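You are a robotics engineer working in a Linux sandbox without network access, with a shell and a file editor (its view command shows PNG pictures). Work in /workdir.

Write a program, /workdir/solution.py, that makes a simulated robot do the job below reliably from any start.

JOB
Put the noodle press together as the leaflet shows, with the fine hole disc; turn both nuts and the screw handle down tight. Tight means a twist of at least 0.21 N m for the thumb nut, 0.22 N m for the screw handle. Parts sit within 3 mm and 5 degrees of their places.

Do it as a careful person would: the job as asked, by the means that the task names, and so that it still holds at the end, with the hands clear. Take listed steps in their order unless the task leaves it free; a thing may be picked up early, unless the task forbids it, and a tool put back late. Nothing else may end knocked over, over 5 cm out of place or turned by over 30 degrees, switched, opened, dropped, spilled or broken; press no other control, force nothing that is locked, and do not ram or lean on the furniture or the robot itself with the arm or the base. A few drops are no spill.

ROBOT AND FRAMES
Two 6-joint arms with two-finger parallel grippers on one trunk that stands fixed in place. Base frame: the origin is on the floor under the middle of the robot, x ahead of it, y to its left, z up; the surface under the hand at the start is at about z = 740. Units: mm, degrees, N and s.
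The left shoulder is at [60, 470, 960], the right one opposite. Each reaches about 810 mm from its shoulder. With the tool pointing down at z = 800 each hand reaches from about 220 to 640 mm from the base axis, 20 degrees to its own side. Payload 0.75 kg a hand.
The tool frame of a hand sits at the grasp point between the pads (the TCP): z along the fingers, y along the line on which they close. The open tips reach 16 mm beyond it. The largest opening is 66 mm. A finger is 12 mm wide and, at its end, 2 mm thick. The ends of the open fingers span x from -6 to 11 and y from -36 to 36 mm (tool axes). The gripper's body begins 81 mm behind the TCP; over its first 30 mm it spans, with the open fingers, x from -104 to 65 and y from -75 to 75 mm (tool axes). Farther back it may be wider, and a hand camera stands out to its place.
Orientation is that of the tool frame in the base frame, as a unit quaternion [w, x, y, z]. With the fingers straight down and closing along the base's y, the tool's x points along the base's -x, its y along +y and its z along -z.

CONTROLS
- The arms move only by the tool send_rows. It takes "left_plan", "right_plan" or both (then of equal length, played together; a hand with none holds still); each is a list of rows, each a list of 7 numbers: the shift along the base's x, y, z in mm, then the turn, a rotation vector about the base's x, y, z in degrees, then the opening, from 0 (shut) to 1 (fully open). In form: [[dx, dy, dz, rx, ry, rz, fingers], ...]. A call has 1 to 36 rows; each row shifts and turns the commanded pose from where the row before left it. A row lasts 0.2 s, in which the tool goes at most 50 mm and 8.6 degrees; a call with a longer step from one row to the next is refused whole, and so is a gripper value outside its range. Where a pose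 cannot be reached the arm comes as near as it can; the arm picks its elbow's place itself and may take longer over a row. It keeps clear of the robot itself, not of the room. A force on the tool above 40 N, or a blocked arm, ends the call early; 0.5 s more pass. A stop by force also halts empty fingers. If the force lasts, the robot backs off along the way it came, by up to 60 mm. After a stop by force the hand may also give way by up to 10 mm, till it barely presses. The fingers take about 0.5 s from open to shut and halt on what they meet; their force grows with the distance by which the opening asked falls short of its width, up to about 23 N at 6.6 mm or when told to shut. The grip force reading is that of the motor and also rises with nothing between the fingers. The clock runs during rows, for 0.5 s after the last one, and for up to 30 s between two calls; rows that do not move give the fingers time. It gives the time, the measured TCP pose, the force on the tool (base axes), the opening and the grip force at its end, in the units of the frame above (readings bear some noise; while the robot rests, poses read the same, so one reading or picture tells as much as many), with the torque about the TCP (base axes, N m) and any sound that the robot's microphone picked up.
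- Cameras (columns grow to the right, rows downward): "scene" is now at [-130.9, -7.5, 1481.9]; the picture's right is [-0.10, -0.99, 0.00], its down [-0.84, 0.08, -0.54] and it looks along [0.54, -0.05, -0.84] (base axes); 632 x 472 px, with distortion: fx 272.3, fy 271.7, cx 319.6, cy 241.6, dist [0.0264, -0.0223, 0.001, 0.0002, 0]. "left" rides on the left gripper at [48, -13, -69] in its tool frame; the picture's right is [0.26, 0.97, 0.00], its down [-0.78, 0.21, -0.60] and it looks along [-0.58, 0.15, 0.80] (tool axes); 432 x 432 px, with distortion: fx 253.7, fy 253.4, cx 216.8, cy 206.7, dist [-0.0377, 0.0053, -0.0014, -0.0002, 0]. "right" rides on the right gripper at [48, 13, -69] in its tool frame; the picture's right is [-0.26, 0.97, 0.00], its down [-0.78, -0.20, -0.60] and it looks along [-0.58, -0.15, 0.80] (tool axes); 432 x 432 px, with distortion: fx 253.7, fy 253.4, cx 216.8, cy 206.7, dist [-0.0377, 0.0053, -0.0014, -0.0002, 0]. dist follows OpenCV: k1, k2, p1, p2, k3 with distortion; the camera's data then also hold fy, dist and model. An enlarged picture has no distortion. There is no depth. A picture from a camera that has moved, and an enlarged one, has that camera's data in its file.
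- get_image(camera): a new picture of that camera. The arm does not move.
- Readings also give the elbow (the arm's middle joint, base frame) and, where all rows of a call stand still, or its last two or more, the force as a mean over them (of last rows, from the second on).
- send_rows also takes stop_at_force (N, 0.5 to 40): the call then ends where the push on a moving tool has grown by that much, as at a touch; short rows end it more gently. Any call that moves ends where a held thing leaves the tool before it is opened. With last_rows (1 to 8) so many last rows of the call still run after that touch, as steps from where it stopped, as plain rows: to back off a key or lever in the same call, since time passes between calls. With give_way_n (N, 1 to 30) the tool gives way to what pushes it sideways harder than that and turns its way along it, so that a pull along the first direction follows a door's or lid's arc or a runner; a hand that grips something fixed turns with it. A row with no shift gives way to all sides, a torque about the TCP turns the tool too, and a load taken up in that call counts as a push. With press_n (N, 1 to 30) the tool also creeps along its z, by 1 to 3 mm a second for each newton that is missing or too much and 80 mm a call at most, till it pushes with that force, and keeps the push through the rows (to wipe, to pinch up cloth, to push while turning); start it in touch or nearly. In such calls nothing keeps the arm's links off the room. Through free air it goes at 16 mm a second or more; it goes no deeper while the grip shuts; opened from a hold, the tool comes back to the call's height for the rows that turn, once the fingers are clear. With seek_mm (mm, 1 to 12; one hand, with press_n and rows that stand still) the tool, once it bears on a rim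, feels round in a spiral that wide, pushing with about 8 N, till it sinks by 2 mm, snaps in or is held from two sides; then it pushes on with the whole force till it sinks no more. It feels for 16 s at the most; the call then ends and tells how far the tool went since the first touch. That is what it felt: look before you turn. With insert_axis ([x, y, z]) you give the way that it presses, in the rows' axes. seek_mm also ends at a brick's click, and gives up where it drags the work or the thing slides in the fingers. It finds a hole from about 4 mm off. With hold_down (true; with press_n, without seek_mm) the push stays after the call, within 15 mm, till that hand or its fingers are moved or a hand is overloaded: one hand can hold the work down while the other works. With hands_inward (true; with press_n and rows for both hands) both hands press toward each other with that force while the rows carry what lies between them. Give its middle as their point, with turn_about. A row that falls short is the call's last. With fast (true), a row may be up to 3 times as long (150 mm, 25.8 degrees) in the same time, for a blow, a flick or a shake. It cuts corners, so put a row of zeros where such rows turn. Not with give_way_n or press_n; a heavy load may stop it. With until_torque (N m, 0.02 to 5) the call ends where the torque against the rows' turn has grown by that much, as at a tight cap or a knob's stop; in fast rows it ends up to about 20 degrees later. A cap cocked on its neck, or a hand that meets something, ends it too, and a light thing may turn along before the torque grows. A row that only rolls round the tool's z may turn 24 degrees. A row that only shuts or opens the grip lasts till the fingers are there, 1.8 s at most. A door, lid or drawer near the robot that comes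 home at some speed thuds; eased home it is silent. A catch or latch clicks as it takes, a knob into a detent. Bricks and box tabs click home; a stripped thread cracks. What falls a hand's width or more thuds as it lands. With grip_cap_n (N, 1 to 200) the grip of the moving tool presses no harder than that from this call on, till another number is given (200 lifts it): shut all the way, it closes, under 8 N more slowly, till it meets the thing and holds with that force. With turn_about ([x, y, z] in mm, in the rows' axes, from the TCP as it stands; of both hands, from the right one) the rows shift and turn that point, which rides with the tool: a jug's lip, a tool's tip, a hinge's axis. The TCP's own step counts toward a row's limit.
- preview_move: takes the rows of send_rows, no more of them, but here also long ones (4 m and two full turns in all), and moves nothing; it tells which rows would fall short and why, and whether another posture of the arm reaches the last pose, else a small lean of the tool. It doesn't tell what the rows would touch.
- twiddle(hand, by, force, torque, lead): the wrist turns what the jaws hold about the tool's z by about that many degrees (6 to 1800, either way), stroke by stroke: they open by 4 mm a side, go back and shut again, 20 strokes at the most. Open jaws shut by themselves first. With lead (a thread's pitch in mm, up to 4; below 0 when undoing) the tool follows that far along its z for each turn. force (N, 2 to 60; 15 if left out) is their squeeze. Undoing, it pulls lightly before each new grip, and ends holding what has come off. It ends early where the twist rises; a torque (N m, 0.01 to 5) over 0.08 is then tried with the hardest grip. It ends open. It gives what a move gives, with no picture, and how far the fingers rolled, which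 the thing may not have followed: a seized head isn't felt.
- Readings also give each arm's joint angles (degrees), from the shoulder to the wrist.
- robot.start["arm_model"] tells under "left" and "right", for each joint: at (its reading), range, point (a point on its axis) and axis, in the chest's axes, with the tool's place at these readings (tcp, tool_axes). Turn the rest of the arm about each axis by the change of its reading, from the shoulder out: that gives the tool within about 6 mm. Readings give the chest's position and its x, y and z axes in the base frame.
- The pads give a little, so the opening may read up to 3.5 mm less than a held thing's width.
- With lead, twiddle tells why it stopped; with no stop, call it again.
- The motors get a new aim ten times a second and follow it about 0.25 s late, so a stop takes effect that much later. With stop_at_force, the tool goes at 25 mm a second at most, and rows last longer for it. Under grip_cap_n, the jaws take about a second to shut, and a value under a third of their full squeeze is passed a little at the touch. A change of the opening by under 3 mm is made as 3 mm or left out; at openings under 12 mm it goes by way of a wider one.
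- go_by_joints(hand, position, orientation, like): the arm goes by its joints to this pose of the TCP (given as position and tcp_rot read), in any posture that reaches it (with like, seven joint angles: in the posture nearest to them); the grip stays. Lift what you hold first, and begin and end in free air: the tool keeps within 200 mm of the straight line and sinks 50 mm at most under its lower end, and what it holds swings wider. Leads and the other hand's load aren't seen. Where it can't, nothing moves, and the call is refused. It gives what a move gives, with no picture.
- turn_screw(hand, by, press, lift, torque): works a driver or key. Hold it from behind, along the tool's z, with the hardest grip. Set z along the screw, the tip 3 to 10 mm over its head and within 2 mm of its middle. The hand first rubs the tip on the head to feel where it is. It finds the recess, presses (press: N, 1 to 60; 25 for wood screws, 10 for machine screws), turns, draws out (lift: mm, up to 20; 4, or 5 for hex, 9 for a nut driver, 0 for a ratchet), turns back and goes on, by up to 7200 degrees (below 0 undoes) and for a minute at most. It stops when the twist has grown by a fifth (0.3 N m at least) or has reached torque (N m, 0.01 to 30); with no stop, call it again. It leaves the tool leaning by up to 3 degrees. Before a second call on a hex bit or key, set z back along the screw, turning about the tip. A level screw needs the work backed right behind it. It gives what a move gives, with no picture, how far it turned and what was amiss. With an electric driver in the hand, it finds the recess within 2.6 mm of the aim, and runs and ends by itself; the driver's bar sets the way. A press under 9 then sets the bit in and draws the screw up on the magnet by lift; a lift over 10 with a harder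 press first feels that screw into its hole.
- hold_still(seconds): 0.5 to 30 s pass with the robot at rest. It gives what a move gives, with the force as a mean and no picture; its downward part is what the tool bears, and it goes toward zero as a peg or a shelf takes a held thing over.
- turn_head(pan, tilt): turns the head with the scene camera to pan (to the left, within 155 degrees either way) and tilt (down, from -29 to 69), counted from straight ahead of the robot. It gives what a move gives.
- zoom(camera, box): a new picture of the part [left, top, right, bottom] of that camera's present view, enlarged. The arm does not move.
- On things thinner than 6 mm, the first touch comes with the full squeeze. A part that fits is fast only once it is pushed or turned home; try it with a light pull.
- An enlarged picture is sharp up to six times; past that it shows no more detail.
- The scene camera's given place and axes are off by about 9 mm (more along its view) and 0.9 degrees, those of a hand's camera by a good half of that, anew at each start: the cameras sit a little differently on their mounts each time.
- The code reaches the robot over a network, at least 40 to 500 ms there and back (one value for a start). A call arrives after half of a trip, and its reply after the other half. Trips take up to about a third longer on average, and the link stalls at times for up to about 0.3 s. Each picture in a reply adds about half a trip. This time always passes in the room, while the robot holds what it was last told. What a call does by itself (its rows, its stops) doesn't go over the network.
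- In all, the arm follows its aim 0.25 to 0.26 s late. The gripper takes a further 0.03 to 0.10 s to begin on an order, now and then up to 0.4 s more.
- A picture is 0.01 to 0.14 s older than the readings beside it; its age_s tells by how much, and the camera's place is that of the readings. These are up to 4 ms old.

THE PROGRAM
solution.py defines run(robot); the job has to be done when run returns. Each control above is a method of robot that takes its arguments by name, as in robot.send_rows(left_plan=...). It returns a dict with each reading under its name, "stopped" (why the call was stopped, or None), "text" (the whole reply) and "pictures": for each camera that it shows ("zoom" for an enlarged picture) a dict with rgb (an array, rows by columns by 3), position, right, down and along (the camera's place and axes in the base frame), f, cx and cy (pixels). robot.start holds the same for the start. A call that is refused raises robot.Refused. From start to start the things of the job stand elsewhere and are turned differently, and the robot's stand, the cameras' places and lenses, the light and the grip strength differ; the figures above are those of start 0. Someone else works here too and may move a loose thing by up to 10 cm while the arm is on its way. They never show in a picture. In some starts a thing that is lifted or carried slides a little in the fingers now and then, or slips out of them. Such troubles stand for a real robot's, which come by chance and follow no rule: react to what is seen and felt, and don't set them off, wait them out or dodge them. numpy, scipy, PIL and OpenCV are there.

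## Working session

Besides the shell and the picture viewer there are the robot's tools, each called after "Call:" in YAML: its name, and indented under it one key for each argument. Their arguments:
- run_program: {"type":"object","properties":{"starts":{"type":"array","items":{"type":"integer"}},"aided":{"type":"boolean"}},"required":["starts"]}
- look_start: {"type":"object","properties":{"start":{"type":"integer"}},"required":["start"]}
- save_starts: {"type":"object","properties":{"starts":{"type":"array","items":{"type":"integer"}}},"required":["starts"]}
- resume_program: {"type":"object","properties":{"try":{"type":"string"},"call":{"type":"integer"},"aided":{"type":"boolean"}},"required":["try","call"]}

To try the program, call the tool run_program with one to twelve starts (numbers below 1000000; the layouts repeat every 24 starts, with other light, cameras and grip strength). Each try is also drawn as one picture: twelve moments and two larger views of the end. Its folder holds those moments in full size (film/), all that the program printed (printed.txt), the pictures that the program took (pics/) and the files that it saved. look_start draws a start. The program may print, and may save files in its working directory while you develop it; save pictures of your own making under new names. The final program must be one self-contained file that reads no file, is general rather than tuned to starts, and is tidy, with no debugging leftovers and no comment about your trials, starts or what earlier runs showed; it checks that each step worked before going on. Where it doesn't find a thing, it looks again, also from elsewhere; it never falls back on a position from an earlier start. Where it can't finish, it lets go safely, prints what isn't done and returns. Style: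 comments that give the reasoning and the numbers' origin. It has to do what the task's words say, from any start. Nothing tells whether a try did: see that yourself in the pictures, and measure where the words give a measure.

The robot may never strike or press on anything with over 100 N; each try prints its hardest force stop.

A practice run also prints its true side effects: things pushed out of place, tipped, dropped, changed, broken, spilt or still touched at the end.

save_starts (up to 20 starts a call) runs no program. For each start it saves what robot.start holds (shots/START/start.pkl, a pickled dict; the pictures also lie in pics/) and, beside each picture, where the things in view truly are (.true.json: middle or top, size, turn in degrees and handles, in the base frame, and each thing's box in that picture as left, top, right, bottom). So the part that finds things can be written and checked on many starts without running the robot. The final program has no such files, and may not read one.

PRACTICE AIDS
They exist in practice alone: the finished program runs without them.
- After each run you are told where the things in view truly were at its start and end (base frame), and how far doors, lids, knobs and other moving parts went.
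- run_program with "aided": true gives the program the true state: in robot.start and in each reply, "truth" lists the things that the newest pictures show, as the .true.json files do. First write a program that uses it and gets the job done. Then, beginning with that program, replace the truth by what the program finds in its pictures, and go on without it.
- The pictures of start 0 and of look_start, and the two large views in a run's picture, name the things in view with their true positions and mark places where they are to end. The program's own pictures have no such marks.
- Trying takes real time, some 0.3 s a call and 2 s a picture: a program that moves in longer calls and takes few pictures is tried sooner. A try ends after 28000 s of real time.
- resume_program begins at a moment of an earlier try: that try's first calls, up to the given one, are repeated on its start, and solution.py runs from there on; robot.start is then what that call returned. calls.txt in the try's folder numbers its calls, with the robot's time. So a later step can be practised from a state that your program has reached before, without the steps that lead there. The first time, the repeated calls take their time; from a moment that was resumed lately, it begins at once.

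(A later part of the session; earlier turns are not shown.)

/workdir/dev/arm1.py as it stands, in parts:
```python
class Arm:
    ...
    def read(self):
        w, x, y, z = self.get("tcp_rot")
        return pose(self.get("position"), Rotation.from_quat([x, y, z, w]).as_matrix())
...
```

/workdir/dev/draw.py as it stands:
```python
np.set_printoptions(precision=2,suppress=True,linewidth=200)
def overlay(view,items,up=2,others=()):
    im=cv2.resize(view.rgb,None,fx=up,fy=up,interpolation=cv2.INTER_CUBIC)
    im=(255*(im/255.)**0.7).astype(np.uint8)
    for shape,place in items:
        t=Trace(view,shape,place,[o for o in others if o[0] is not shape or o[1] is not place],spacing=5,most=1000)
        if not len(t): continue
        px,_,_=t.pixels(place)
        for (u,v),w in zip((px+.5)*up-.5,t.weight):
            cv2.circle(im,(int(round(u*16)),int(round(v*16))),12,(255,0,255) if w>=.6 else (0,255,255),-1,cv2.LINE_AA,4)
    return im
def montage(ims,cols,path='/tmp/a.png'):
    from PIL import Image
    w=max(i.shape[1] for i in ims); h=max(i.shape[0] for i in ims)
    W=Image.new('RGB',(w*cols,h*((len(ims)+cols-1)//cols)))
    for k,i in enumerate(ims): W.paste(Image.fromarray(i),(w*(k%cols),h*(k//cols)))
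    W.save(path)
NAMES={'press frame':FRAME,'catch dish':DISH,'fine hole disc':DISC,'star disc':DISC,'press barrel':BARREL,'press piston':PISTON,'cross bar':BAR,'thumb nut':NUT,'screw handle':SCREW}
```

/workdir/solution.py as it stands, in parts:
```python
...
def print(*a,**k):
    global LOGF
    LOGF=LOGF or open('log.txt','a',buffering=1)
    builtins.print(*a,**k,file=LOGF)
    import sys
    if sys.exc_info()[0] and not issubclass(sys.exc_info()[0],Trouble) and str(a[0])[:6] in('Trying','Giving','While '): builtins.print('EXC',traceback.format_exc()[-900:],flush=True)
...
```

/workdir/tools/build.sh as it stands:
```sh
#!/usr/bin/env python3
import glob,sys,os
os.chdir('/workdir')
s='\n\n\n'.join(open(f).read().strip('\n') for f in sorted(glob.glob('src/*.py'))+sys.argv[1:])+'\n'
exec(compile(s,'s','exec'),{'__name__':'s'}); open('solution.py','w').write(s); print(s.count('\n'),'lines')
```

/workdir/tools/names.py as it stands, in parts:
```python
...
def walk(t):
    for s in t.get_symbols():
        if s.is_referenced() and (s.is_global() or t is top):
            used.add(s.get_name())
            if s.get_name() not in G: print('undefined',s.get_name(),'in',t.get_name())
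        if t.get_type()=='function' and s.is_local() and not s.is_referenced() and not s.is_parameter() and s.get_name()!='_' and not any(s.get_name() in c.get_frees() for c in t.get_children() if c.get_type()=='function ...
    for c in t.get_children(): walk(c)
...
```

```bash
cd /workdir; grep -v '^    \[' runs/054_start175/log.txt | head -80; grep -n -A12 'PERTURB' runs/054_start175/log.txt | cut -c1-170 | head -80
```

```text
restored; arms off by [array([-0.3,  0.1,  0. ,  0. ,  0. ,  0. ]), array([-1.4,  0.2, -0.6,  0.1,  0.1, -0.1])]
== checkpoint 662 screw t=940 cpu=2
[662 t=940] PICK screw right from [ 474.5 -249.5  754.1] tilt 3 w 62 back False
    settle right in 2: [-0.2 -0.3 -0.3  0.1  0.1  0.1]
[673 t=964]   grasped right 61.3 21.9
[675 t=966]   picked 61.3 22.0 in hand [-0.6 -0.4 -1.3 -1.  -1.2 -0. ]
[683 t=980]   folded 0.5 [ 2.2 -0.  13.2]
[683 t=980] BRING screw
    settle right in 2: [-0.1  0.1 -0.1 -0.2 -0.1 -0.1]
[691 t=997]   lined [ 0.   0.3 -0.2  0.1  0.2  0.2]
    push short [-0.3  0.6 -1.7] [9.1, 12.1, 5.2]
    push short [-0.5  0.9  0.3] [10.0, 12.4, 4.5]
    push short [-0.2  0.3 -3.3] [8.7, 11.9, 4.1]
[695 t=1004]   let go screw [  0.2  -0.8 163.8] tilt 0.5 tool [  1.1   1.2 268.3]
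[697 t=1007]   inserted
    settle right in 2: [-0.2 -0.5 -0.2 -0.1  0.   0.2]
[706 t=1022]   stroke screw [0.4 8.9 0.4] off [ 0.3 -0.3 -0.6 -0.1  0.1 -0.1] open 17.4 22.0
  ## PERTURB 70
  ## find_handle True yaw 136 -> -114 merit 0.74
    settle right in 2: [-0.3 -0.4  0.5 -0.2  0.1 -0.2]
[721 t=1046]   stroke screw [0.7 8.2 1. ] off [-1.1 -0.2 -1.  -0.2  0.1  0. ] open 17.4 22.3
[730 t=1060]   stroke screw [0.3 7.8 0.2] off [ 0.3  0.8 -0.9 -0.2  0.3  0. ] open 17.4 22.4
  ## PERTURB -45
    settle right in 1: [-0.1  0.5 -0.7  0.  -0.1  0.5]
[742 t=1079]   stroke screw [0.9 6.1 0.9] off [-0.8  0.5 -1.7  0.1  0.5 -0.1] open 17.4 22.1
[750 t=1091]   stroke screw [0.2 4.8 0.1] off [-0.1 -1.  -1.4  0.   0.3 -0.3] open 17.4 22.6
  ## PERTURB 90
  ## find_handle True yaw -25 -> 66 merit 0.70
    settle right in 1: [ 0.6 -0.4 -0.6  0.  -0.1  0.3]
[764 t=1112]   stroke screw [0.5 4.8 0.9] off [-0.1  1.8 -0.2  0.2  0.3 -0.2] open 17.4 22.2
[772 t=1125]   stroke screw [0.2 3.9 0.2] off [-0.3 -0.7 -2.9 -0.3 -0.  -0.4] open 17.4 22.2
  ## PERTURB 25
[781 t=1138]   stroke screw [1.  3.5 0.6] off [-0.4 -1.   1.4  0.2 -0.   0. ] open 17.4 22.3
[789 t=1151]   stroke screw [0.4 2.2 0.2] off [ 0.2  0.5  0.3 -0.3 -0.3 -0.2] open 17.4 22.2
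    settle right in 1: [-0.4 -0.  -0.3  0.1  0.  -0.5]
[798 t=1170]   stroke screw [0.2 1.6 0.2] off [ 0.3  0.9 -0.4 -0.1 -0.1  0.1] open 17.4 22.2
[806 t=1189]   stroke screw [0.2 1.  0.2] off [-0.2 -1.3 -1.3  0.1  0.3 -0.4] open 17.4 21.8
[814 t=1207]   stroke screw [0.3 0.1 0.2] off [-0.1 -1.1 -1.   0.2 -0.3 -0.4] open 17.4 21.5
  !! stop at call 815 send_rows stopped in row 13 (right hand): the torque grew by the amount asked; the commanded pose is now the measured one
[821 t=1219]   TWIST 0.35 idle 0.09 17.4 21.8 65:-0.22 66:0.26 69:0.27 71:0.32 74:0.39 77:0.43 76:-0.11
[824 t=1222] ADVANCED screw True [ 0.4 -0.   0.2]
== checkpoint 845 dish t=1226 cpu=22
[853 t=1246]   inspected dish [-0.3  0.4 14. ] tilt 0.1 world [-0.4  0.4]
[853 t=1246] ADVANCED dish True [ 0.5 -0.   0.1]
0.35; [screw]; dish@0.5; [dish]
[854 t=1254] END cpu 23 rss 267 pending []
43:  ## PERTURB 70
44-    [711] right sees bar     ok sc 0.72 n 258 sur 0.4 d [ 0.  -0.1 -0.7  0.   0.  -0. ]
45-    [711] right sees frame   ok sc 0.72 n 258 sur 0.4 d [ -0.   -0.5 189.2   0.    0.1   0.2]
46-    [711] right sees screw   NO sc 0.29 n 208 sur 0.5 d [-0.1 -0.   0.3  0.3 -0.3 -2.9]
47-    [712] right sees bar     ok sc 0.76 n 286 sur 0.1 d [-0.  -0.1 -0.2  0.   0.   0. ]
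48-    [712] right sees frame   ok sc 0.76 n 286 sur 0.1 d [  0.2  -0.3 189.7  -0.    0.    0.3]
49-    [713] right sees bar     ok sc 0.72 n 256 sur 0.1 d [-0.1  0.1 -0.1 -0.  -0.  -0. ]
50-    [713] right sees frame   ok sc 0.72 n 256 sur 0.1 d [  0.   -0.3 189.8  -0.    0.    0.3]
51-    [713] right sees screw   NO sc 0.28 n 210 sur 0.3 d [-0.  -0.7 -0.  -0.5 -0.5 -3.7]
52-    [714] right sees bar     ok sc 0.75 n 289 sur 0.1 d [-0.  -0.1 -0.2  0.   0.   0. ]
53-    [714] right sees frame   ok sc 0.75 n 289 sur 0.1 d [  0.1  -0.4 189.7  -0.    0.    0.3]
54-    [715] right sees screw   ok sc 0.77 n 220 sur 0.1 d [ 0.1  0.2 -0.   0.2 -0.1 -0.1]
55-  ## find_handle True yaw 136 -> -114 merit 0.74
--
62:  ## PERTURB -45
63-    [735] right sees bar     ok sc 0.60 n 186 sur 0.1 d [ 0.1 -0.  -0.1  0.   0.   0. ]
64-    [735] right sees frame   ok sc 0.60 n 186 sur 0.1 d [  0.   -0.5 189.8   0.    0.1   0.3]
65-    [735] right sees screw   NO sc 0.33 n 206 sur 0.2 d [-0.1 -0.1 -0.1  0.3 -0.2  0.8]
66-    [736] right sees bar     ok sc 0.61 n 208 sur 0.1 d [ 0.1  0.  -0.1  0.   0.  -0. ]
67-    [736] right sees frame   ok sc 0.61 n 208 sur 0.1 d [  0.1  -0.4 189.8   0.    0.    0.2]
68-    [737] right sees bar     ok sc 0.60 n 186 sur 0.1 d [ 0. -0. -0.  0.  0.  0.]
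69-    [737] right sees frame   ok sc 0.60 n 186 sur 0.1 d [  0.1  -0.5 189.9  -0.    0.    0.3]
70-    [737] right sees screw   ok sc 0.77 n 205 sur 1.8 d [ 0.4 -0.8 -0.8 -0.4 -0.8 45.2]
71-    settle right in 1: [-0.1  0.5 -0.7  0.  -0.1  0.5]
72-[742 t=1079]   stroke screw [0.9 6.1 0.9] off [-0.8  0.5 -1.7  0.1  0.5 -0.1] open 17.4 22.1
73-    [747] right sees bar     ok sc 0.82 n 276 sur 0.4 d [ 0.1 -0.  -0.6  0.   0.   0. ]
74-    [747] right sees frame   ok sc 0.82 n 276 sur 0.4 d [  0.2  -0.4 189.2   0.    0.    0.3]
--
77:  ## PERTURB 90
78-    [755] right sees bar     ok sc 0.84 n 210 sur 0.4 d [ 0.2 -0.2 -0.2 -0.   0.1 -0.1]
79-    [755] right sees frame   ok sc 0.84 n 210 sur 0.4 d [  0.2  -0.6 189.7  -0.    0.1   0.2]
80-    [755] right sees screw   NO sc 0.32 n 207 sur 0.3 d [-0.   0.1 -0.   0.3 -0.5 -0.9]
81-    [756] right sees bar     ok sc 0.83 n 237 sur 0.2 d [ 0.1 -0.2  0.1  0.   0.  -0. ]
82-    [756] right sees frame   ok sc 0.83 n 237 sur 0.2 d [  0.1  -0.5 190.    0.    0.    0.2]
83-    [757] right sees bar     ok sc 0.83 n 211 sur 0.0 d [ 0.  -0.   0.1 -0.   0.  -0. ]
84-    [757] right sees frame   ok sc 0.83 n 211 sur 0.0 d [  0.1  -0.5 190.   -0.    0.    0.3]
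85-    [757] right sees screw   NO sc 0.35 n 176 sur 5.2 d [ 0.4 -0.9  0.6  4.9  7.5 18.4]
86-    [758] right sees bar     ok sc 0.84 n 236 sur 0.1 d [ 0.1 -0.1  0.1  0.   0.  -0. ]
87-    [758] right sees frame   ok sc 0.84 n 236 sur 0.1 d [  0.1  -0.5 189.9  -0.    0.    0.3]
88-    [759] right sees screw   ok sc 0.72 n 235 sur 0.0 d [ 0.1  0.1 -0.1  0.1 -0.1 -0. ]
89-  ## find_handle True yaw -25 -> 66 merit 0.70
--
96:  ## PERTURB 25
97-    [777] right sees bar     ok sc 0.76 n 274 sur 0.7 d [ 0.3  0.1 -0.6  0.   0.1 -0. ]
98-    [777] right sees frame   ok sc 0.76 n 274 sur 0.7 d [  0.4  -0.4 189.3   0.    0.1   0.3]
99-    [777] right sees screw   ok sc 0.55 n 216 sur 2.7 d [  0.2  -1.3   1.1  -0.5  -0.3 -23.9]
100-[781 t=1138]   stroke screw [1.  3.5 0.6] off [-0.4 -1.   1.4  0.2 -0.   0. ] open 17.4 22.3
101-    [786] right sees bar     ok sc 0.80 n 278 sur 0.3 d [ 0.1 -0.  -0.6  0.  -0.   0. ]
102-    [786] right sees frame   ok sc 0.80 n 278 sur 0.3 d [  0.1  -0.4 189.3   0.    0.    0.3]
103-    [786] right sees screw   ok sc 0.54 n 204 sur 0.9 d [ 0.5 -0.1 -0.6 -0.2  0.   0.2]
104-[789 t=1151]   stroke screw [0.4 2.2 0.2] off [ 0.2  0.5  0.3 -0.3 -0.3 -0.2] open 17.4 22.2
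105-    [794] right sees bar     ok sc 0.78 n 280 sur 0.1 d [-0.1 -0.  -0.2  0.  -0.   0. ]
106-    [794] right sees frame   ok sc 0.78 n 280 sur 0.1 d [ -0.   -0.4 189.7  -0.    0.    0.3]
107-    [794] right sees screw   ok sc 0.52 n 199 sur 0.3 d [ 0.1 -0.2  0.5  0.2  0.   0.9]
108-    settle right in 1: [-0.4 -0.  -0.3  0.1  0.  -0.5]
```

View /workdir/runs/054_start175/film.png

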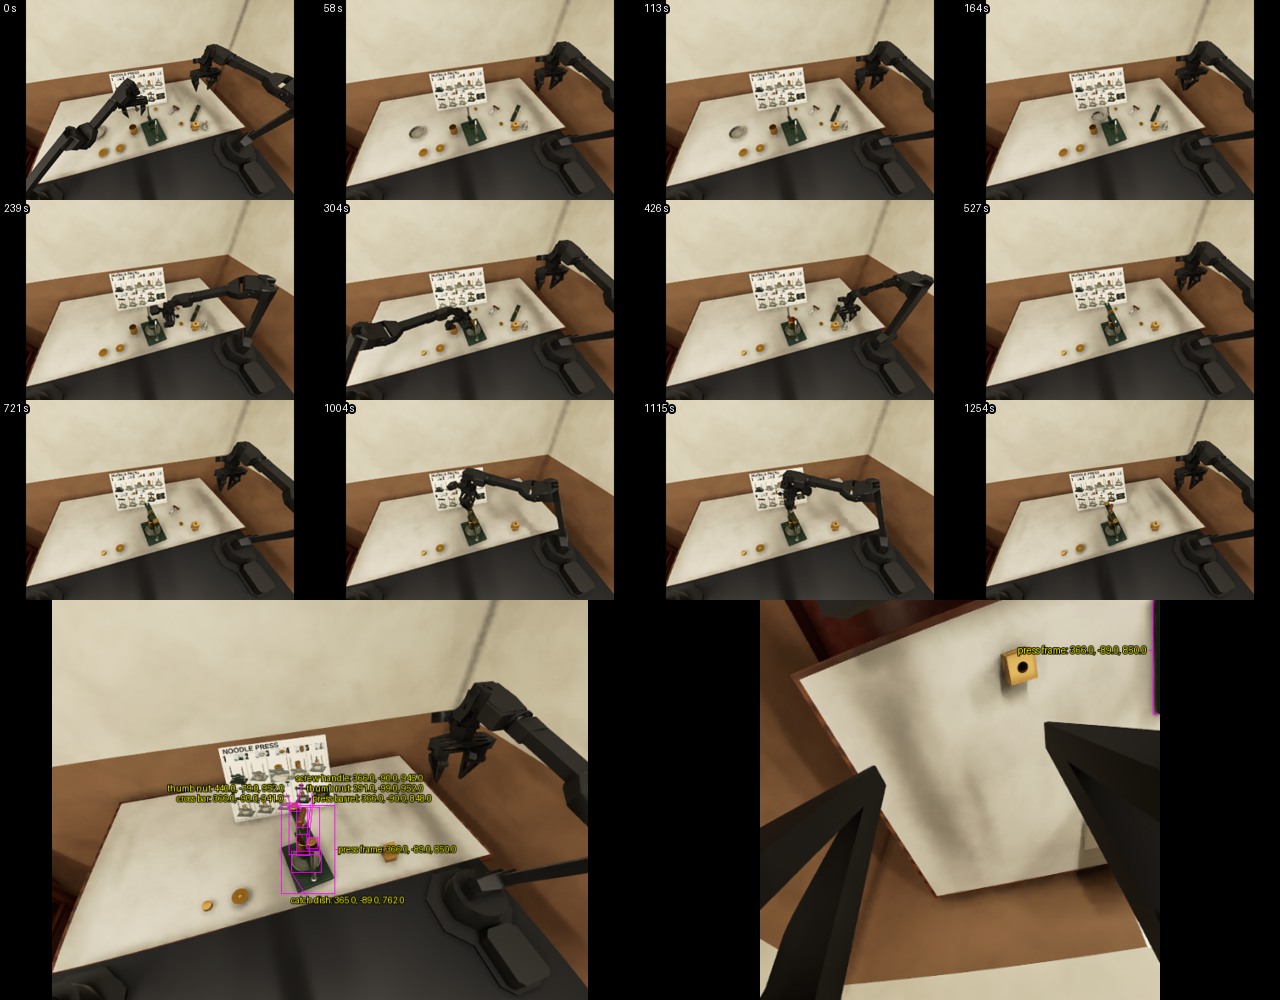

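```bash
cd /workdir; tools/build.sh; cp solution.py /tmp/solution_055.py; rm -rf /tmp/src_b055; cp -r src /tmp/src_b055; python3 tools/names.py | tail; grep -n 'open(\|pickle\|truth\|SPY' solution.py; awk 'length>125' solution.py | wc -l; ls runs | grep -E 'start(26[4-9]|27[0-3])$'
```

```text
3018 lines
unused local along in eased
unused local back in settle
unused local view in look
unused local loose in hauls
unused local lane in hauls
unused local move in layout_after
unused local there in pinch
unused local pads in look_at_load
unused local blockers in look_at_load
unused local height in set_down
4
```

```bash
cd /workdir; awk 'length>125{print FILENAME": "FNR": "length}' solution.py; python3 - <<'E'
import ast,re
src=open('solution.py').read(); t=ast.parse(src)
for fn,name in (('eased','along'),('settle','back'),('look','view'),('hauls','loose'),('hauls','lane'),('layout_after','move'),('pinch','there'),('look_at_load','pads'),('look_at_load','blockers'),('set_down','height')):
    for n in ast.walk(t):
        if isinstance(n,ast.FunctionDef) and n.name==fn:
            print(fn,name,sum(isinstance(x,ast.Name) and x.id==name and isinstance(x.ctx,ast.Load) for x in ast.walk(n)),'uses')
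E
```

```text
solution.py: 401: 126
solution.py: 479: 128
solution.py: 1725: 126
solution.py: 2804: 127
eased along 1 uses
settle back 1 uses
look view 1 uses
hauls loose 1 uses
hauls lane 1 uses
layout_after move 1 uses
pinch there 1 uses
look_at_load pads 1 uses
look_at_load blockers 1 uses
set_down height 1 uses
```

Call:
run_program:
  starts: [264,265,266,267,268,269,270,271,272,273]

```text
start 264: the program ran to its end; ended at 1545 s after 847 calls; force stops 0; side effects: none; picture: runs/055_start264/film.png
truly, at the start (base frame, mm): press frame middle [466.0, -44.0, 850.0], turned -123.0 degrees; catch dish middle [427.0, 390.0, 748.0], turned -143.0 degrees; fine hole disc middle [300.0, 240.0, 753.0], turned -90.0 degrees; press barrel middle [298.0, 62.0, 770.0], turned 52.0 degrees; press piston middle [324.0, -210.0, 777.0], turned 111.0 degrees; cross bar middle [456.0, -425.0, 751.0], turned -172.0 degrees; thumb nut middle [421.0, -228.0, 748.0], turned 3.0 degrees; thumb nut middle [317.0, -88.0, 748.0], turned -164.0 degrees; screw handle middle [289.0, -315.0, 752.0], turned 161.0 degrees; star disc middle [300.0, 140.0, 753.0], turned -90.0 degrees; noodle press leaflet middle [743.0, -51.0, 873.0], turned -91.0 degrees
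truly, at the end (base frame, mm): press frame middle [334.0, -113.0, 850.0], turned 174.0 degrees; catch dish middle [334.0, -115.0, 762.0], turned -11.0 degrees; fine hole disc middle [334.0, -114.0, 816.0], turned 38.0 degrees; press barrel middle [335.0, -114.0, 848.0], turned -50.0 degrees; cross bar middle [335.0, -113.0, 941.0], turned 174.0 degrees; thumb nut middle [409.0, -121.0, 952.0], turned 30.0 degrees; thumb nut middle [260.0, -106.0, 952.0], turned -92.0 degrees; screw handle middle [335.0, -113.0, 945.0], turned -37.0 degrees
Trying again, as the frame is not where it was.
The press is put together, and the nuts and the screw are tight.

start 265: the program ran to its end; ended at 635 s after 300 calls; force stops 0; side effects: none; picture: runs/055_start265/film.png
truly, at the start (base frame, mm): press frame middle [390.0, 58.0, 850.0], turned 7.0 degrees; catch dish middle [620.0, 393.0, 748.0], turned -11.0 degrees; fine hole disc middle [354.0, 294.0, 753.0], turned -82.0 degrees; press barrel middle [558.0, 170.0, 770.0], turned -99.0 degrees; press piston middle [359.0, -69.0, 777.0], turned 86.0 degrees; cross bar middle [399.0, -306.0, 751.0], turned 117.0 degrees; thumb nut middle [553.0, -222.0, 748.0], turned -153.0 degrees; thumb nut middle [489.0, -176.0, 748.0], turned 157.0 degrees; screw handle middle [536.0, -85.0, 752.0], turned -69.0 degrees; star disc middle [350.0, 190.0, 753.0], turned -90.0 degrees
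truly, at the end (base frame, mm): press frame middle [363.0, -11.0, 850.0], turned 45.0 degrees; catch dish middle [620.0, 393.0, 748.0], turned -11.0 degrees; fine hole disc middle [354.0, 294.0, 753.0], turned -82.0 degrees; press barrel middle [558.0, 170.0, 770.0], turned -99.0 degrees; press piston middle [363.0, -456.0, 777.0], turned 43.0 degrees; cross bar middle [499.0, -316.0, 751.0], turned 120.0 degrees; thumb nut middle [553.0, -222.0, 748.0], turned -153.0 degrees; thumb nut middle [489.0, -176.0, 748.0], turned 157.0 degrees; screw handle middle [536.0, -85.0, 752.0], turned -69.0 degrees
Trying again, as the piston is not where it was.
Trying again, as the right hand cannot reach that far.
Trying again, as the right hand cannot reach that far.
Trying again, as the right hand cannot reach that far.
Trying again, as the right hand cannot reach that far.
Trying again, as the right hand cannot reach that far.
Trying again, as the right hand cannot reach that far.
Trying again, as the right hand cannot reach that far.
Trying again, as the right hand cannot reach that far.
Trying again, as the right hand cannot reach that far.
Trying again, as the right hand cannot reach that far.
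Giving up, as the right hand cannot reach that far.
Not done: dish, disc, barrel, piston, bar, first nut, second nut, screw

start 266: the program ran to its end; ended at 1625 s after 949 calls; force stops 0; side effects: none; picture: runs/055_start266/film.png
truly, at the start (base frame, mm): press frame middle [492.0, 72.0, 850.0], turned -56.0 degrees; catch dish middle [597.0, 384.0, 748.0], turned 99.0 degrees; fine hole disc middle [403.0, 335.0, 753.0], turned -95.0 degrees; press barrel middle [661.0, 207.0, 770.0], turned -179.0 degrees; press piston middle [445.0, -98.0, 777.0], turned 94.0 degrees; cross bar middle [619.0, -207.0, 751.0], turned -112.0 degrees; thumb nut middle [521.0, -314.0, 748.0], turned -154.0 degrees; thumb nut middle [649.0, 52.0, 748.0], turned -13.0 degrees; screw handle middle [335.0, -87.0, 752.0], turned 21.0 degrees; star disc middle [400.0, 240.0, 753.0], turned -90.0 degrees
truly, at the end (base frame, mm): press frame middle [373.0, -138.0, 850.0], turned -132.0 degrees; catch dish middle [373.0, -138.0, 762.0], turned -15.0 degrees; fine hole disc middle [374.0, -139.0, 816.0], turned 83.0 degrees; press barrel middle [373.0, -140.0, 848.0], turned 161.0 degrees; press piston middle [373.0, -140.0, 855.0], turned 115.0 degrees; cross bar middle [373.0, -139.0, 941.0], turned -132.0 degrees; thumb nut middle [322.0, -194.0, 952.0], turned 160.0 degrees; thumb nut middle [423.0, -83.0, 952.0], turned -101.0 degrees; screw handle middle [373.0, -139.0, 945.0], turned 10.0 degrees; star disc middle [400.0, 240.0, 753.0], turned -90.0 degrees
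Trying again, as the screw is not where it was.
The press is put together, and the nuts and the screw are tight.

start 267: the program ran to its end; ended at 1464 s after 966 calls; force stops 0; side effects: none; picture: runs/055_start267/film.png
truly, at the start (base frame, mm): press frame middle [455.0, 49.0, 850.0], turned 86.0 degrees; catch dish middle [471.0, 416.0, 748.0], turned 177.0 degrees; fine hole disc middle [349.0, 285.0, 753.0], turned -104.0 degrees; press barrel middle [457.0, 273.0, 770.0], turned -92.0 degrees; press piston middle [628.0, -211.0, 777.0], turned -84.0 degrees; cross bar middle [446.0, -194.0, 751.0], turned -78.0 degrees; thumb nut middle [323.0, -136.0, 748.0], turned 81.0 degrees; thumb nut middle [327.0, -39.0, 748.0], turned -52.0 degrees; screw handle middle [339.0, -240.0, 752.0], turned 17.0 degrees; star disc middle [350.0, 190.0, 753.0], turned -90.0 degrees; noodle press leaflet middle [672.0, 79.0, 873.0], turned -82.0 degrees
truly, at the end (base frame, mm): press frame middle [450.0, 227.0, 850.0], turned 88.0 degrees; catch dish middle [450.0, 228.0, 762.0], turned -22.0 degrees; fine hole disc middle [451.0, 227.0, 816.0], turned -123.0 degrees; press barrel middle [451.0, 227.0, 848.0], turned -160.0 degrees; press piston middle [450.0, 228.0, 855.0], turned -19.0 degrees; cross bar middle [450.0, 227.0, 941.0], turned 88.0 degrees; thumb nut middle [448.0, 152.0, 952.0], turned 14.0 degrees; thumb nut middle [452.0, 302.0, 952.0], turned -82.0 degrees; screw handle middle [450.0, 227.0, 945.0], turned -102.0 degrees
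The press is put together, and the nuts and the screw are tight.

start 268: the program ran to its end; ended at 1312 s after 827 calls; force stops 0; side effects: none; picture: runs/055_start268/film.png
truly, at the start (base frame, mm): press frame middle [477.0, -5.0, 850.0], turned -112.0 degrees; catch dish middle [452.0, 225.0, 748.0], turned -71.0 degrees; fine hole disc middle [294.0, 147.0, 753.0], turned -89.0 degrees; press barrel middle [353.0, -212.0, 770.0], turned -157.0 degrees; press piston middle [308.0, -38.0, 777.0], turned 84.0 degrees; cross bar middle [457.0, -530.0, 751.0], turned -163.0 degrees; thumb nut middle [431.0, -238.0, 748.0], turned 84.0 degrees; thumb nut middle [488.0, -189.0, 748.0], turned 164.0 degrees; screw handle middle [373.0, -331.0, 752.0], turned -75.0 degrees; star disc middle [300.0, 40.0, 753.0], turned -90.0 degrees; noodle press leaflet middle [739.0, -91.0, 873.0], turned -97.0 degrees
truly, at the end (base frame, mm): press frame middle [348.0, -178.0, 850.0], turned -129.0 degrees; catch dish middle [349.0, -178.0, 762.0], turned 88.0 degrees; fine hole disc middle [349.0, -177.0, 816.0], turned -33.0 degrees; press barrel middle [349.0, -178.0, 848.0], turned -143.0 degrees; press piston middle [350.0, -179.0, 855.0], turned 67.0 degrees; cross bar middle [349.0, -178.0, 941.0], turned -129.0 degrees; thumb nut middle [301.0, -236.0, 952.0], turned 177.0 degrees; thumb nut middle [396.0, -120.0, 952.0], turned 142.0 degrees; screw handle middle [349.0, -178.0, 945.0], turned -38.0 degrees
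The press is put together, and the nuts and the screw are tight.

start 269: the program ran to its end; ended at 1713 s after 898 calls; force stops 0; side effects: none; picture: runs/055_start269/film.png
truly, at the start (base frame, mm): press frame middle [504.0, 248.0, 850.0], turned 4.0 degrees; catch dish middle [501.0, 454.0, 748.0], turned -2.0 degrees; fine hole disc middle [352.0, 489.0, 753.0], turned -84.0 degrees; press barrel middle [357.0, 291.0, 770.0], turned -90.0 degrees; press piston middle [466.0, 119.0, 777.0], turned 162.0 degrees; cross bar middle [567.0, -83.0, 751.0], turned -53.0 degrees; thumb nut middle [309.0, 210.0, 748.0], turned 83.0 degrees; thumb nut middle [357.0, -85.0, 748.0], turned 50.0 degrees; screw handle middle [339.0, -240.0, 752.0], turned -30.0 degrees; star disc middle [350.0, 390.0, 753.0], turned -90.0 degrees
truly, at the end (base frame, mm): press frame middle [475.0, 251.0, 850.0], turned 2.0 degrees; catch dish middle [474.0, 250.0, 762.0], turned -22.0 degrees; fine hole disc middle [475.0, 251.0, 816.0], turned -135.0 degrees; press barrel middle [474.0, 251.0, 848.0], turned 92.0 degrees; press piston middle [473.0, 250.0, 855.0], turned -179.0 degrees; cross bar middle [474.0, 251.0, 941.0], turned 1.0 degrees; thumb nut middle [550.0, 253.0, 952.0], turned -22.0 degrees; thumb nut middle [400.0, 249.0, 952.0], turned -128.0 degrees; screw handle middle [474.0, 251.0, 945.0], turned 32.0 degrees; star disc middle [350.0, 390.0, 753.0], turned -90.0 degrees
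Trying again, as the piston is not where it was.
The press is put together, and the nuts and the screw are tight.

start 270: the program ran to its end; ended at 1473 s after 787 calls; force stops 0; side effects: none; picture: runs/055_start270/film.png
truly, at the start (base frame, mm): press frame middle [498.0, -227.0, 850.0], turned 177.0 degrees; catch dish middle [488.0, 131.0, 748.0], turned -154.0 degrees; fine hole disc middle [353.0, 89.0, 753.0], turned -94.0 degrees; press barrel middle [339.0, 157.0, 770.0], turned -1.0 degrees; press piston middle [439.0, -91.0, 777.0], turned 174.0 degrees; cross bar middle [483.0, -483.0, 751.0], turned -129.0 degrees; thumb nut middle [356.0, -186.0, 748.0], turned 46.0 degrees; thumb nut middle [643.0, -285.0, 748.0], turned 173.0 degrees; screw handle middle [328.0, -431.0, 752.0], turned -120.0 degrees; star disc middle [350.0, -10.0, 753.0], turned -90.0 degrees
truly, at the end (base frame, mm): press frame middle [463.0, -269.0, 850.0], turned -156.0 degrees; catch dish middle [463.0, -269.0, 762.0], turned -100.0 degrees; fine hole disc middle [462.0, -269.0, 816.0], turned -26.0 degrees; press barrel middle [463.0, -270.0, 848.0], turned 49.0 degrees; press piston middle [463.0, -271.0, 855.0], turned 139.0 degrees; cross bar middle [463.0, -270.0, 941.0], turned -156.0 degrees; thumb nut middle [394.0, -299.0, 952.0], turned -96.0 degrees; thumb nut middle [531.0, -238.0, 952.0], turned -53.0 degrees; screw handle middle [463.0, -270.0, 945.0], turned -82.0 degrees
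The press is put together, and the nuts and the screw are tight.

start 271: the program ran to its end; ended at 1183 s after 725 calls; force stops 0; side effects: none; picture: runs/055_start271/film.png
truly, at the start (base frame, mm): press frame middle [366.0, -89.0, 850.0], turned -173.0 degrees; catch dish middle [463.0, 290.0, 748.0], turned 50.0 degrees; fine hole disc middle [300.0, 240.0, 753.0], turned -90.0 degrees; press barrel middle [402.0, 42.0, 770.0], turned 158.0 degrees; press piston middle [296.0, -452.0, 777.0], turned 172.0 degrees; cross bar middle [437.0, -454.0, 751.0], turned -44.0 degrees; thumb nut middle [566.0, -155.0, 748.0], turned 167.0 degrees; thumb nut middle [368.0, -301.0, 748.0], turned -25.0 degrees; screw handle middle [511.0, -291.0, 752.0], turned 34.0 degrees; star disc middle [300.0, 140.0, 753.0], turned -90.0 degrees; noodle press leaflet middle [723.0, -64.0, 873.0], turned -92.0 degrees
truly, at the end (base frame, mm): press frame middle [366.0, -89.0, 850.0], turned -173.0 degrees; catch dish middle [366.0, -88.0, 762.0], turned 155.0 degrees; fine hole disc middle [366.0, -88.0, 816.0], turned 95.0 degrees; press barrel middle [366.0, -90.0, 848.0], turned 72.0 degrees; press piston middle [365.0, -91.0, 855.0], turned -142.0 degrees; cross bar middle [366.0, -90.0, 941.0], turned 7.0 degrees; thumb nut middle [291.0, -99.0, 952.0], turned 161.0 degrees; thumb nut middle [440.0, -79.0, 952.0], turned 6.0 degrees; screw handle middle [366.0, -90.0, 945.0], turned -40.0 degrees
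The press is put together, and the nuts and the screw are tight.

start 272: the program ran to its end; ended at 2243 s after 1371 calls; force stops 0; side effects: none; picture: runs/055_start272/film.png
truly, at the start (base frame, mm): press frame middle [469.0, 40.0, 850.0], turned -112.0 degrees; catch dish middle [478.0, 424.0, 748.0], turned -123.0 degrees; fine hole disc middle [305.0, 291.0, 753.0], turned -91.0 degrees; press barrel middle [455.0, 256.0, 770.0], turned 177.0 degrees; press piston middle [524.0, -154.0, 777.0], turned -167.0 degrees; cross bar middle [528.0, -400.0, 751.0], turned -153.0 degrees; thumb nut middle [346.0, -171.0, 748.0], turned 15.0 degrees; thumb nut middle [371.0, -362.0, 748.0], turned -34.0 degrees; screw handle middle [464.0, -249.0, 752.0], turned -1.0 degrees; star disc middle [300.0, 190.0, 753.0], turned -90.0 degrees; noodle press leaflet middle [729.0, -12.0, 873.0], turned -98.0 degrees
truly, at the end (base frame, mm): press frame middle [351.0, -113.0, 850.0], turned -131.0 degrees; catch dish middle [352.0, -113.0, 762.0], turned -129.0 degrees; fine hole disc middle [352.0, -113.0, 816.0], turned 83.0 degrees; press barrel middle [351.0, -114.0, 848.0], turned -18.0 degrees; press piston middle [352.0, -115.0, 855.0], turned -167.0 degrees; cross bar middle [352.0, -113.0, 941.0], turned -131.0 degrees; thumb nut middle [302.0, -170.0, 952.0], turned 14.0 degrees; thumb nut middle [400.0, -56.0, 952.0], turned 145.0 degrees; screw handle middle [352.0, -113.0, 945.0], turned -58.0 degrees
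Trying again, as the first nut is not where it was.
Trying again, as the fingers missed the second nut on its thread.
Trying again, as neither hand gets the second nut to its place.
Trying again, as neither hand gets the second nut to its place.
Trying again, as neither hand gets the second nut to its place.
Trying again, as neither hand gets the second nut to its place.
Trying again, as the second nut lies the other way up.
Trying again, as a thing slipped out of the fingers.
Trying again, as a thing slipped out of the fingers.
The press is put together, and the nuts and the screw are tight.

start 273: the program ran to its end; ended at 1802 s after 994 calls; force stops 0; side effects: none; picture: runs/055_start273/film.png
truly, at the start (base frame, mm): press frame middle [514.0, 57.0, 850.0], turned -57.0 degrees; catch dish middle [483.0, 297.0, 748.0], turned 82.0 degrees; fine hole disc middle [350.0, 290.0, 753.0], turned -90.0 degrees; press barrel middle [607.0, 240.0, 770.0], turned -119.0 degrees; press piston middle [319.0, -102.0, 777.0], turned -174.0 degrees; cross bar middle [534.0, -236.0, 751.0], turned -99.0 degrees; thumb nut middle [421.0, -231.0, 748.0], turned 79.0 degrees; thumb nut middle [623.0, -307.0, 748.0], turned 156.0 degrees; screw handle middle [426.0, -121.0, 752.0], turned -174.0 degrees; star disc middle [350.0, 190.0, 753.0], turned -90.0 degrees; noodle press leaflet middle [785.0, 10.0, 873.0], turned -85.0 degrees
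truly, at the end (base frame, mm): press frame middle [477.0, 245.0, 850.0], turned -80.0 degrees; catch dish middle [478.0, 246.0, 762.0], turned -127.0 degrees; fine hole disc middle [476.0, 245.0, 816.0], turned -30.0 degrees; press barrel middle [477.0, 244.0, 848.0], turned -145.0 degrees; press piston middle [478.0, 244.0, 855.0], turned -155.0 degrees; cross bar middle [477.0, 245.0, 941.0], turned -80.0 degrees; thumb nut middle [464.0, 319.0, 952.0], turned 127.0 degrees; thumb nut middle [490.0, 171.0, 952.0], turned -138.0 degrees; screw handle middle [477.0, 245.0, 945.0], turned 66.0 degrees
Trying again, as a thing slipped out of the fingers.
Trying again, as the disc does not sit right.
The press is put together, and the nuts and the screw are tight.
```

```bash
cd /workdir; cat runs/055_start265/printed.txt; grep -n "cannot reach that far" src/*.py; wc -l runs/055_start265/calls.txt; cut -c1-130 runs/055_start265/calls.txt | grep -v zoom | tail -120
```

```text
Trying again, as the piston is not where it was.
Trying again, as the right hand cannot reach that far.
Trying again, as the right hand cannot reach that far.
Trying again, as the right hand cannot reach that far.
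Trying again, as the right hand cannot reach that far.
Trying again, as the right hand cannot reach that far.
Trying again, as the right hand cannot reach that far.
Trying again, as the right hand cannot reach that far.
Trying again, as the right hand cannot reach that far.
Trying again, as the right hand cannot reach that far.
Trying again, as the right hand cannot reach that far.
Giving up, as the right hand cannot reach that far.
Not done: dish, disc, barrel, piston, bar, first nut, second nut, screw
src/70_arm.py:110:            raise Trouble(f"the {self.hand} hand cannot reach that far")
300 runs/055_start265/calls.txt
1 3.5 s send_rows
2 7.2 s send_rows
18 36.7 s send_rows
19 38.3 s send_rows
21 40.3 s send_rows
23 42.3 s send_rows
25 45.2 s send_rows
27 50.5 s send_rows
29 58.2 s send_rows
30 60.6 s send_rows
31 62.3 s send_rows
33 64.3 s send_rows
35 66.2 s send_rows
37 69.6 s send_rows
39 74.9 s send_rows
41 82.5 s send_rows
57 121.2 s send_rows
58 125.2 s send_rows
62 133.8 s send_rows
78 175.2 s send_rows
80 177.8 s send_rows
82 181.6 s send_rows
83 184.7 s send_rows
85 187.1 s send_rows
86 188.6 s send_rows
87 190.2 s send_rows
88 192.2 s send_rows
90 198.3 s send_rows
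92 200.9 s send_rows
93 202.7 s send_rows
94 204.4 s send_rows
95 205.8 s send_rows
96 207.6 s send_rows
98 209.5 s send_rows
99 213.8 s send_rows
101 217.6 s send_rows
103 220.3 s send_rows
104 221.8 s send_rows
105 223.6 s send_rows
107 226.2 s send_rows
109 228.9 s send_rows
111 231.6 s send_rows
113 234.1 s send_rows
115 236.4 s send_rows
117 238.6 s send_rows
119 240.7 s send_rows
121 242.8 s send_rows
123 245.1 s send_rows
124 246.5 s send_rows
125 248.7 s send_rows
127 253.2 s send_rows
143 291.9 s send_rows
144 295.3 s send_rows
146 297.5 s send_rows
148 301.0 s send_rows
149 304.1 s send_rows
151 306.4 s send_rows
152 308.2 s send_rows
153 309.9 s send_rows
154 311.9 s send_rows
156 314.9 s send_rows
158 317.4 s send_rows
159 319.3 s send_rows
160 320.9 s send_rows
161 322.3 s send_rows
162 324.1 s send_rows
164 326.0 s send_rows
165 329.6 s send_rows
```

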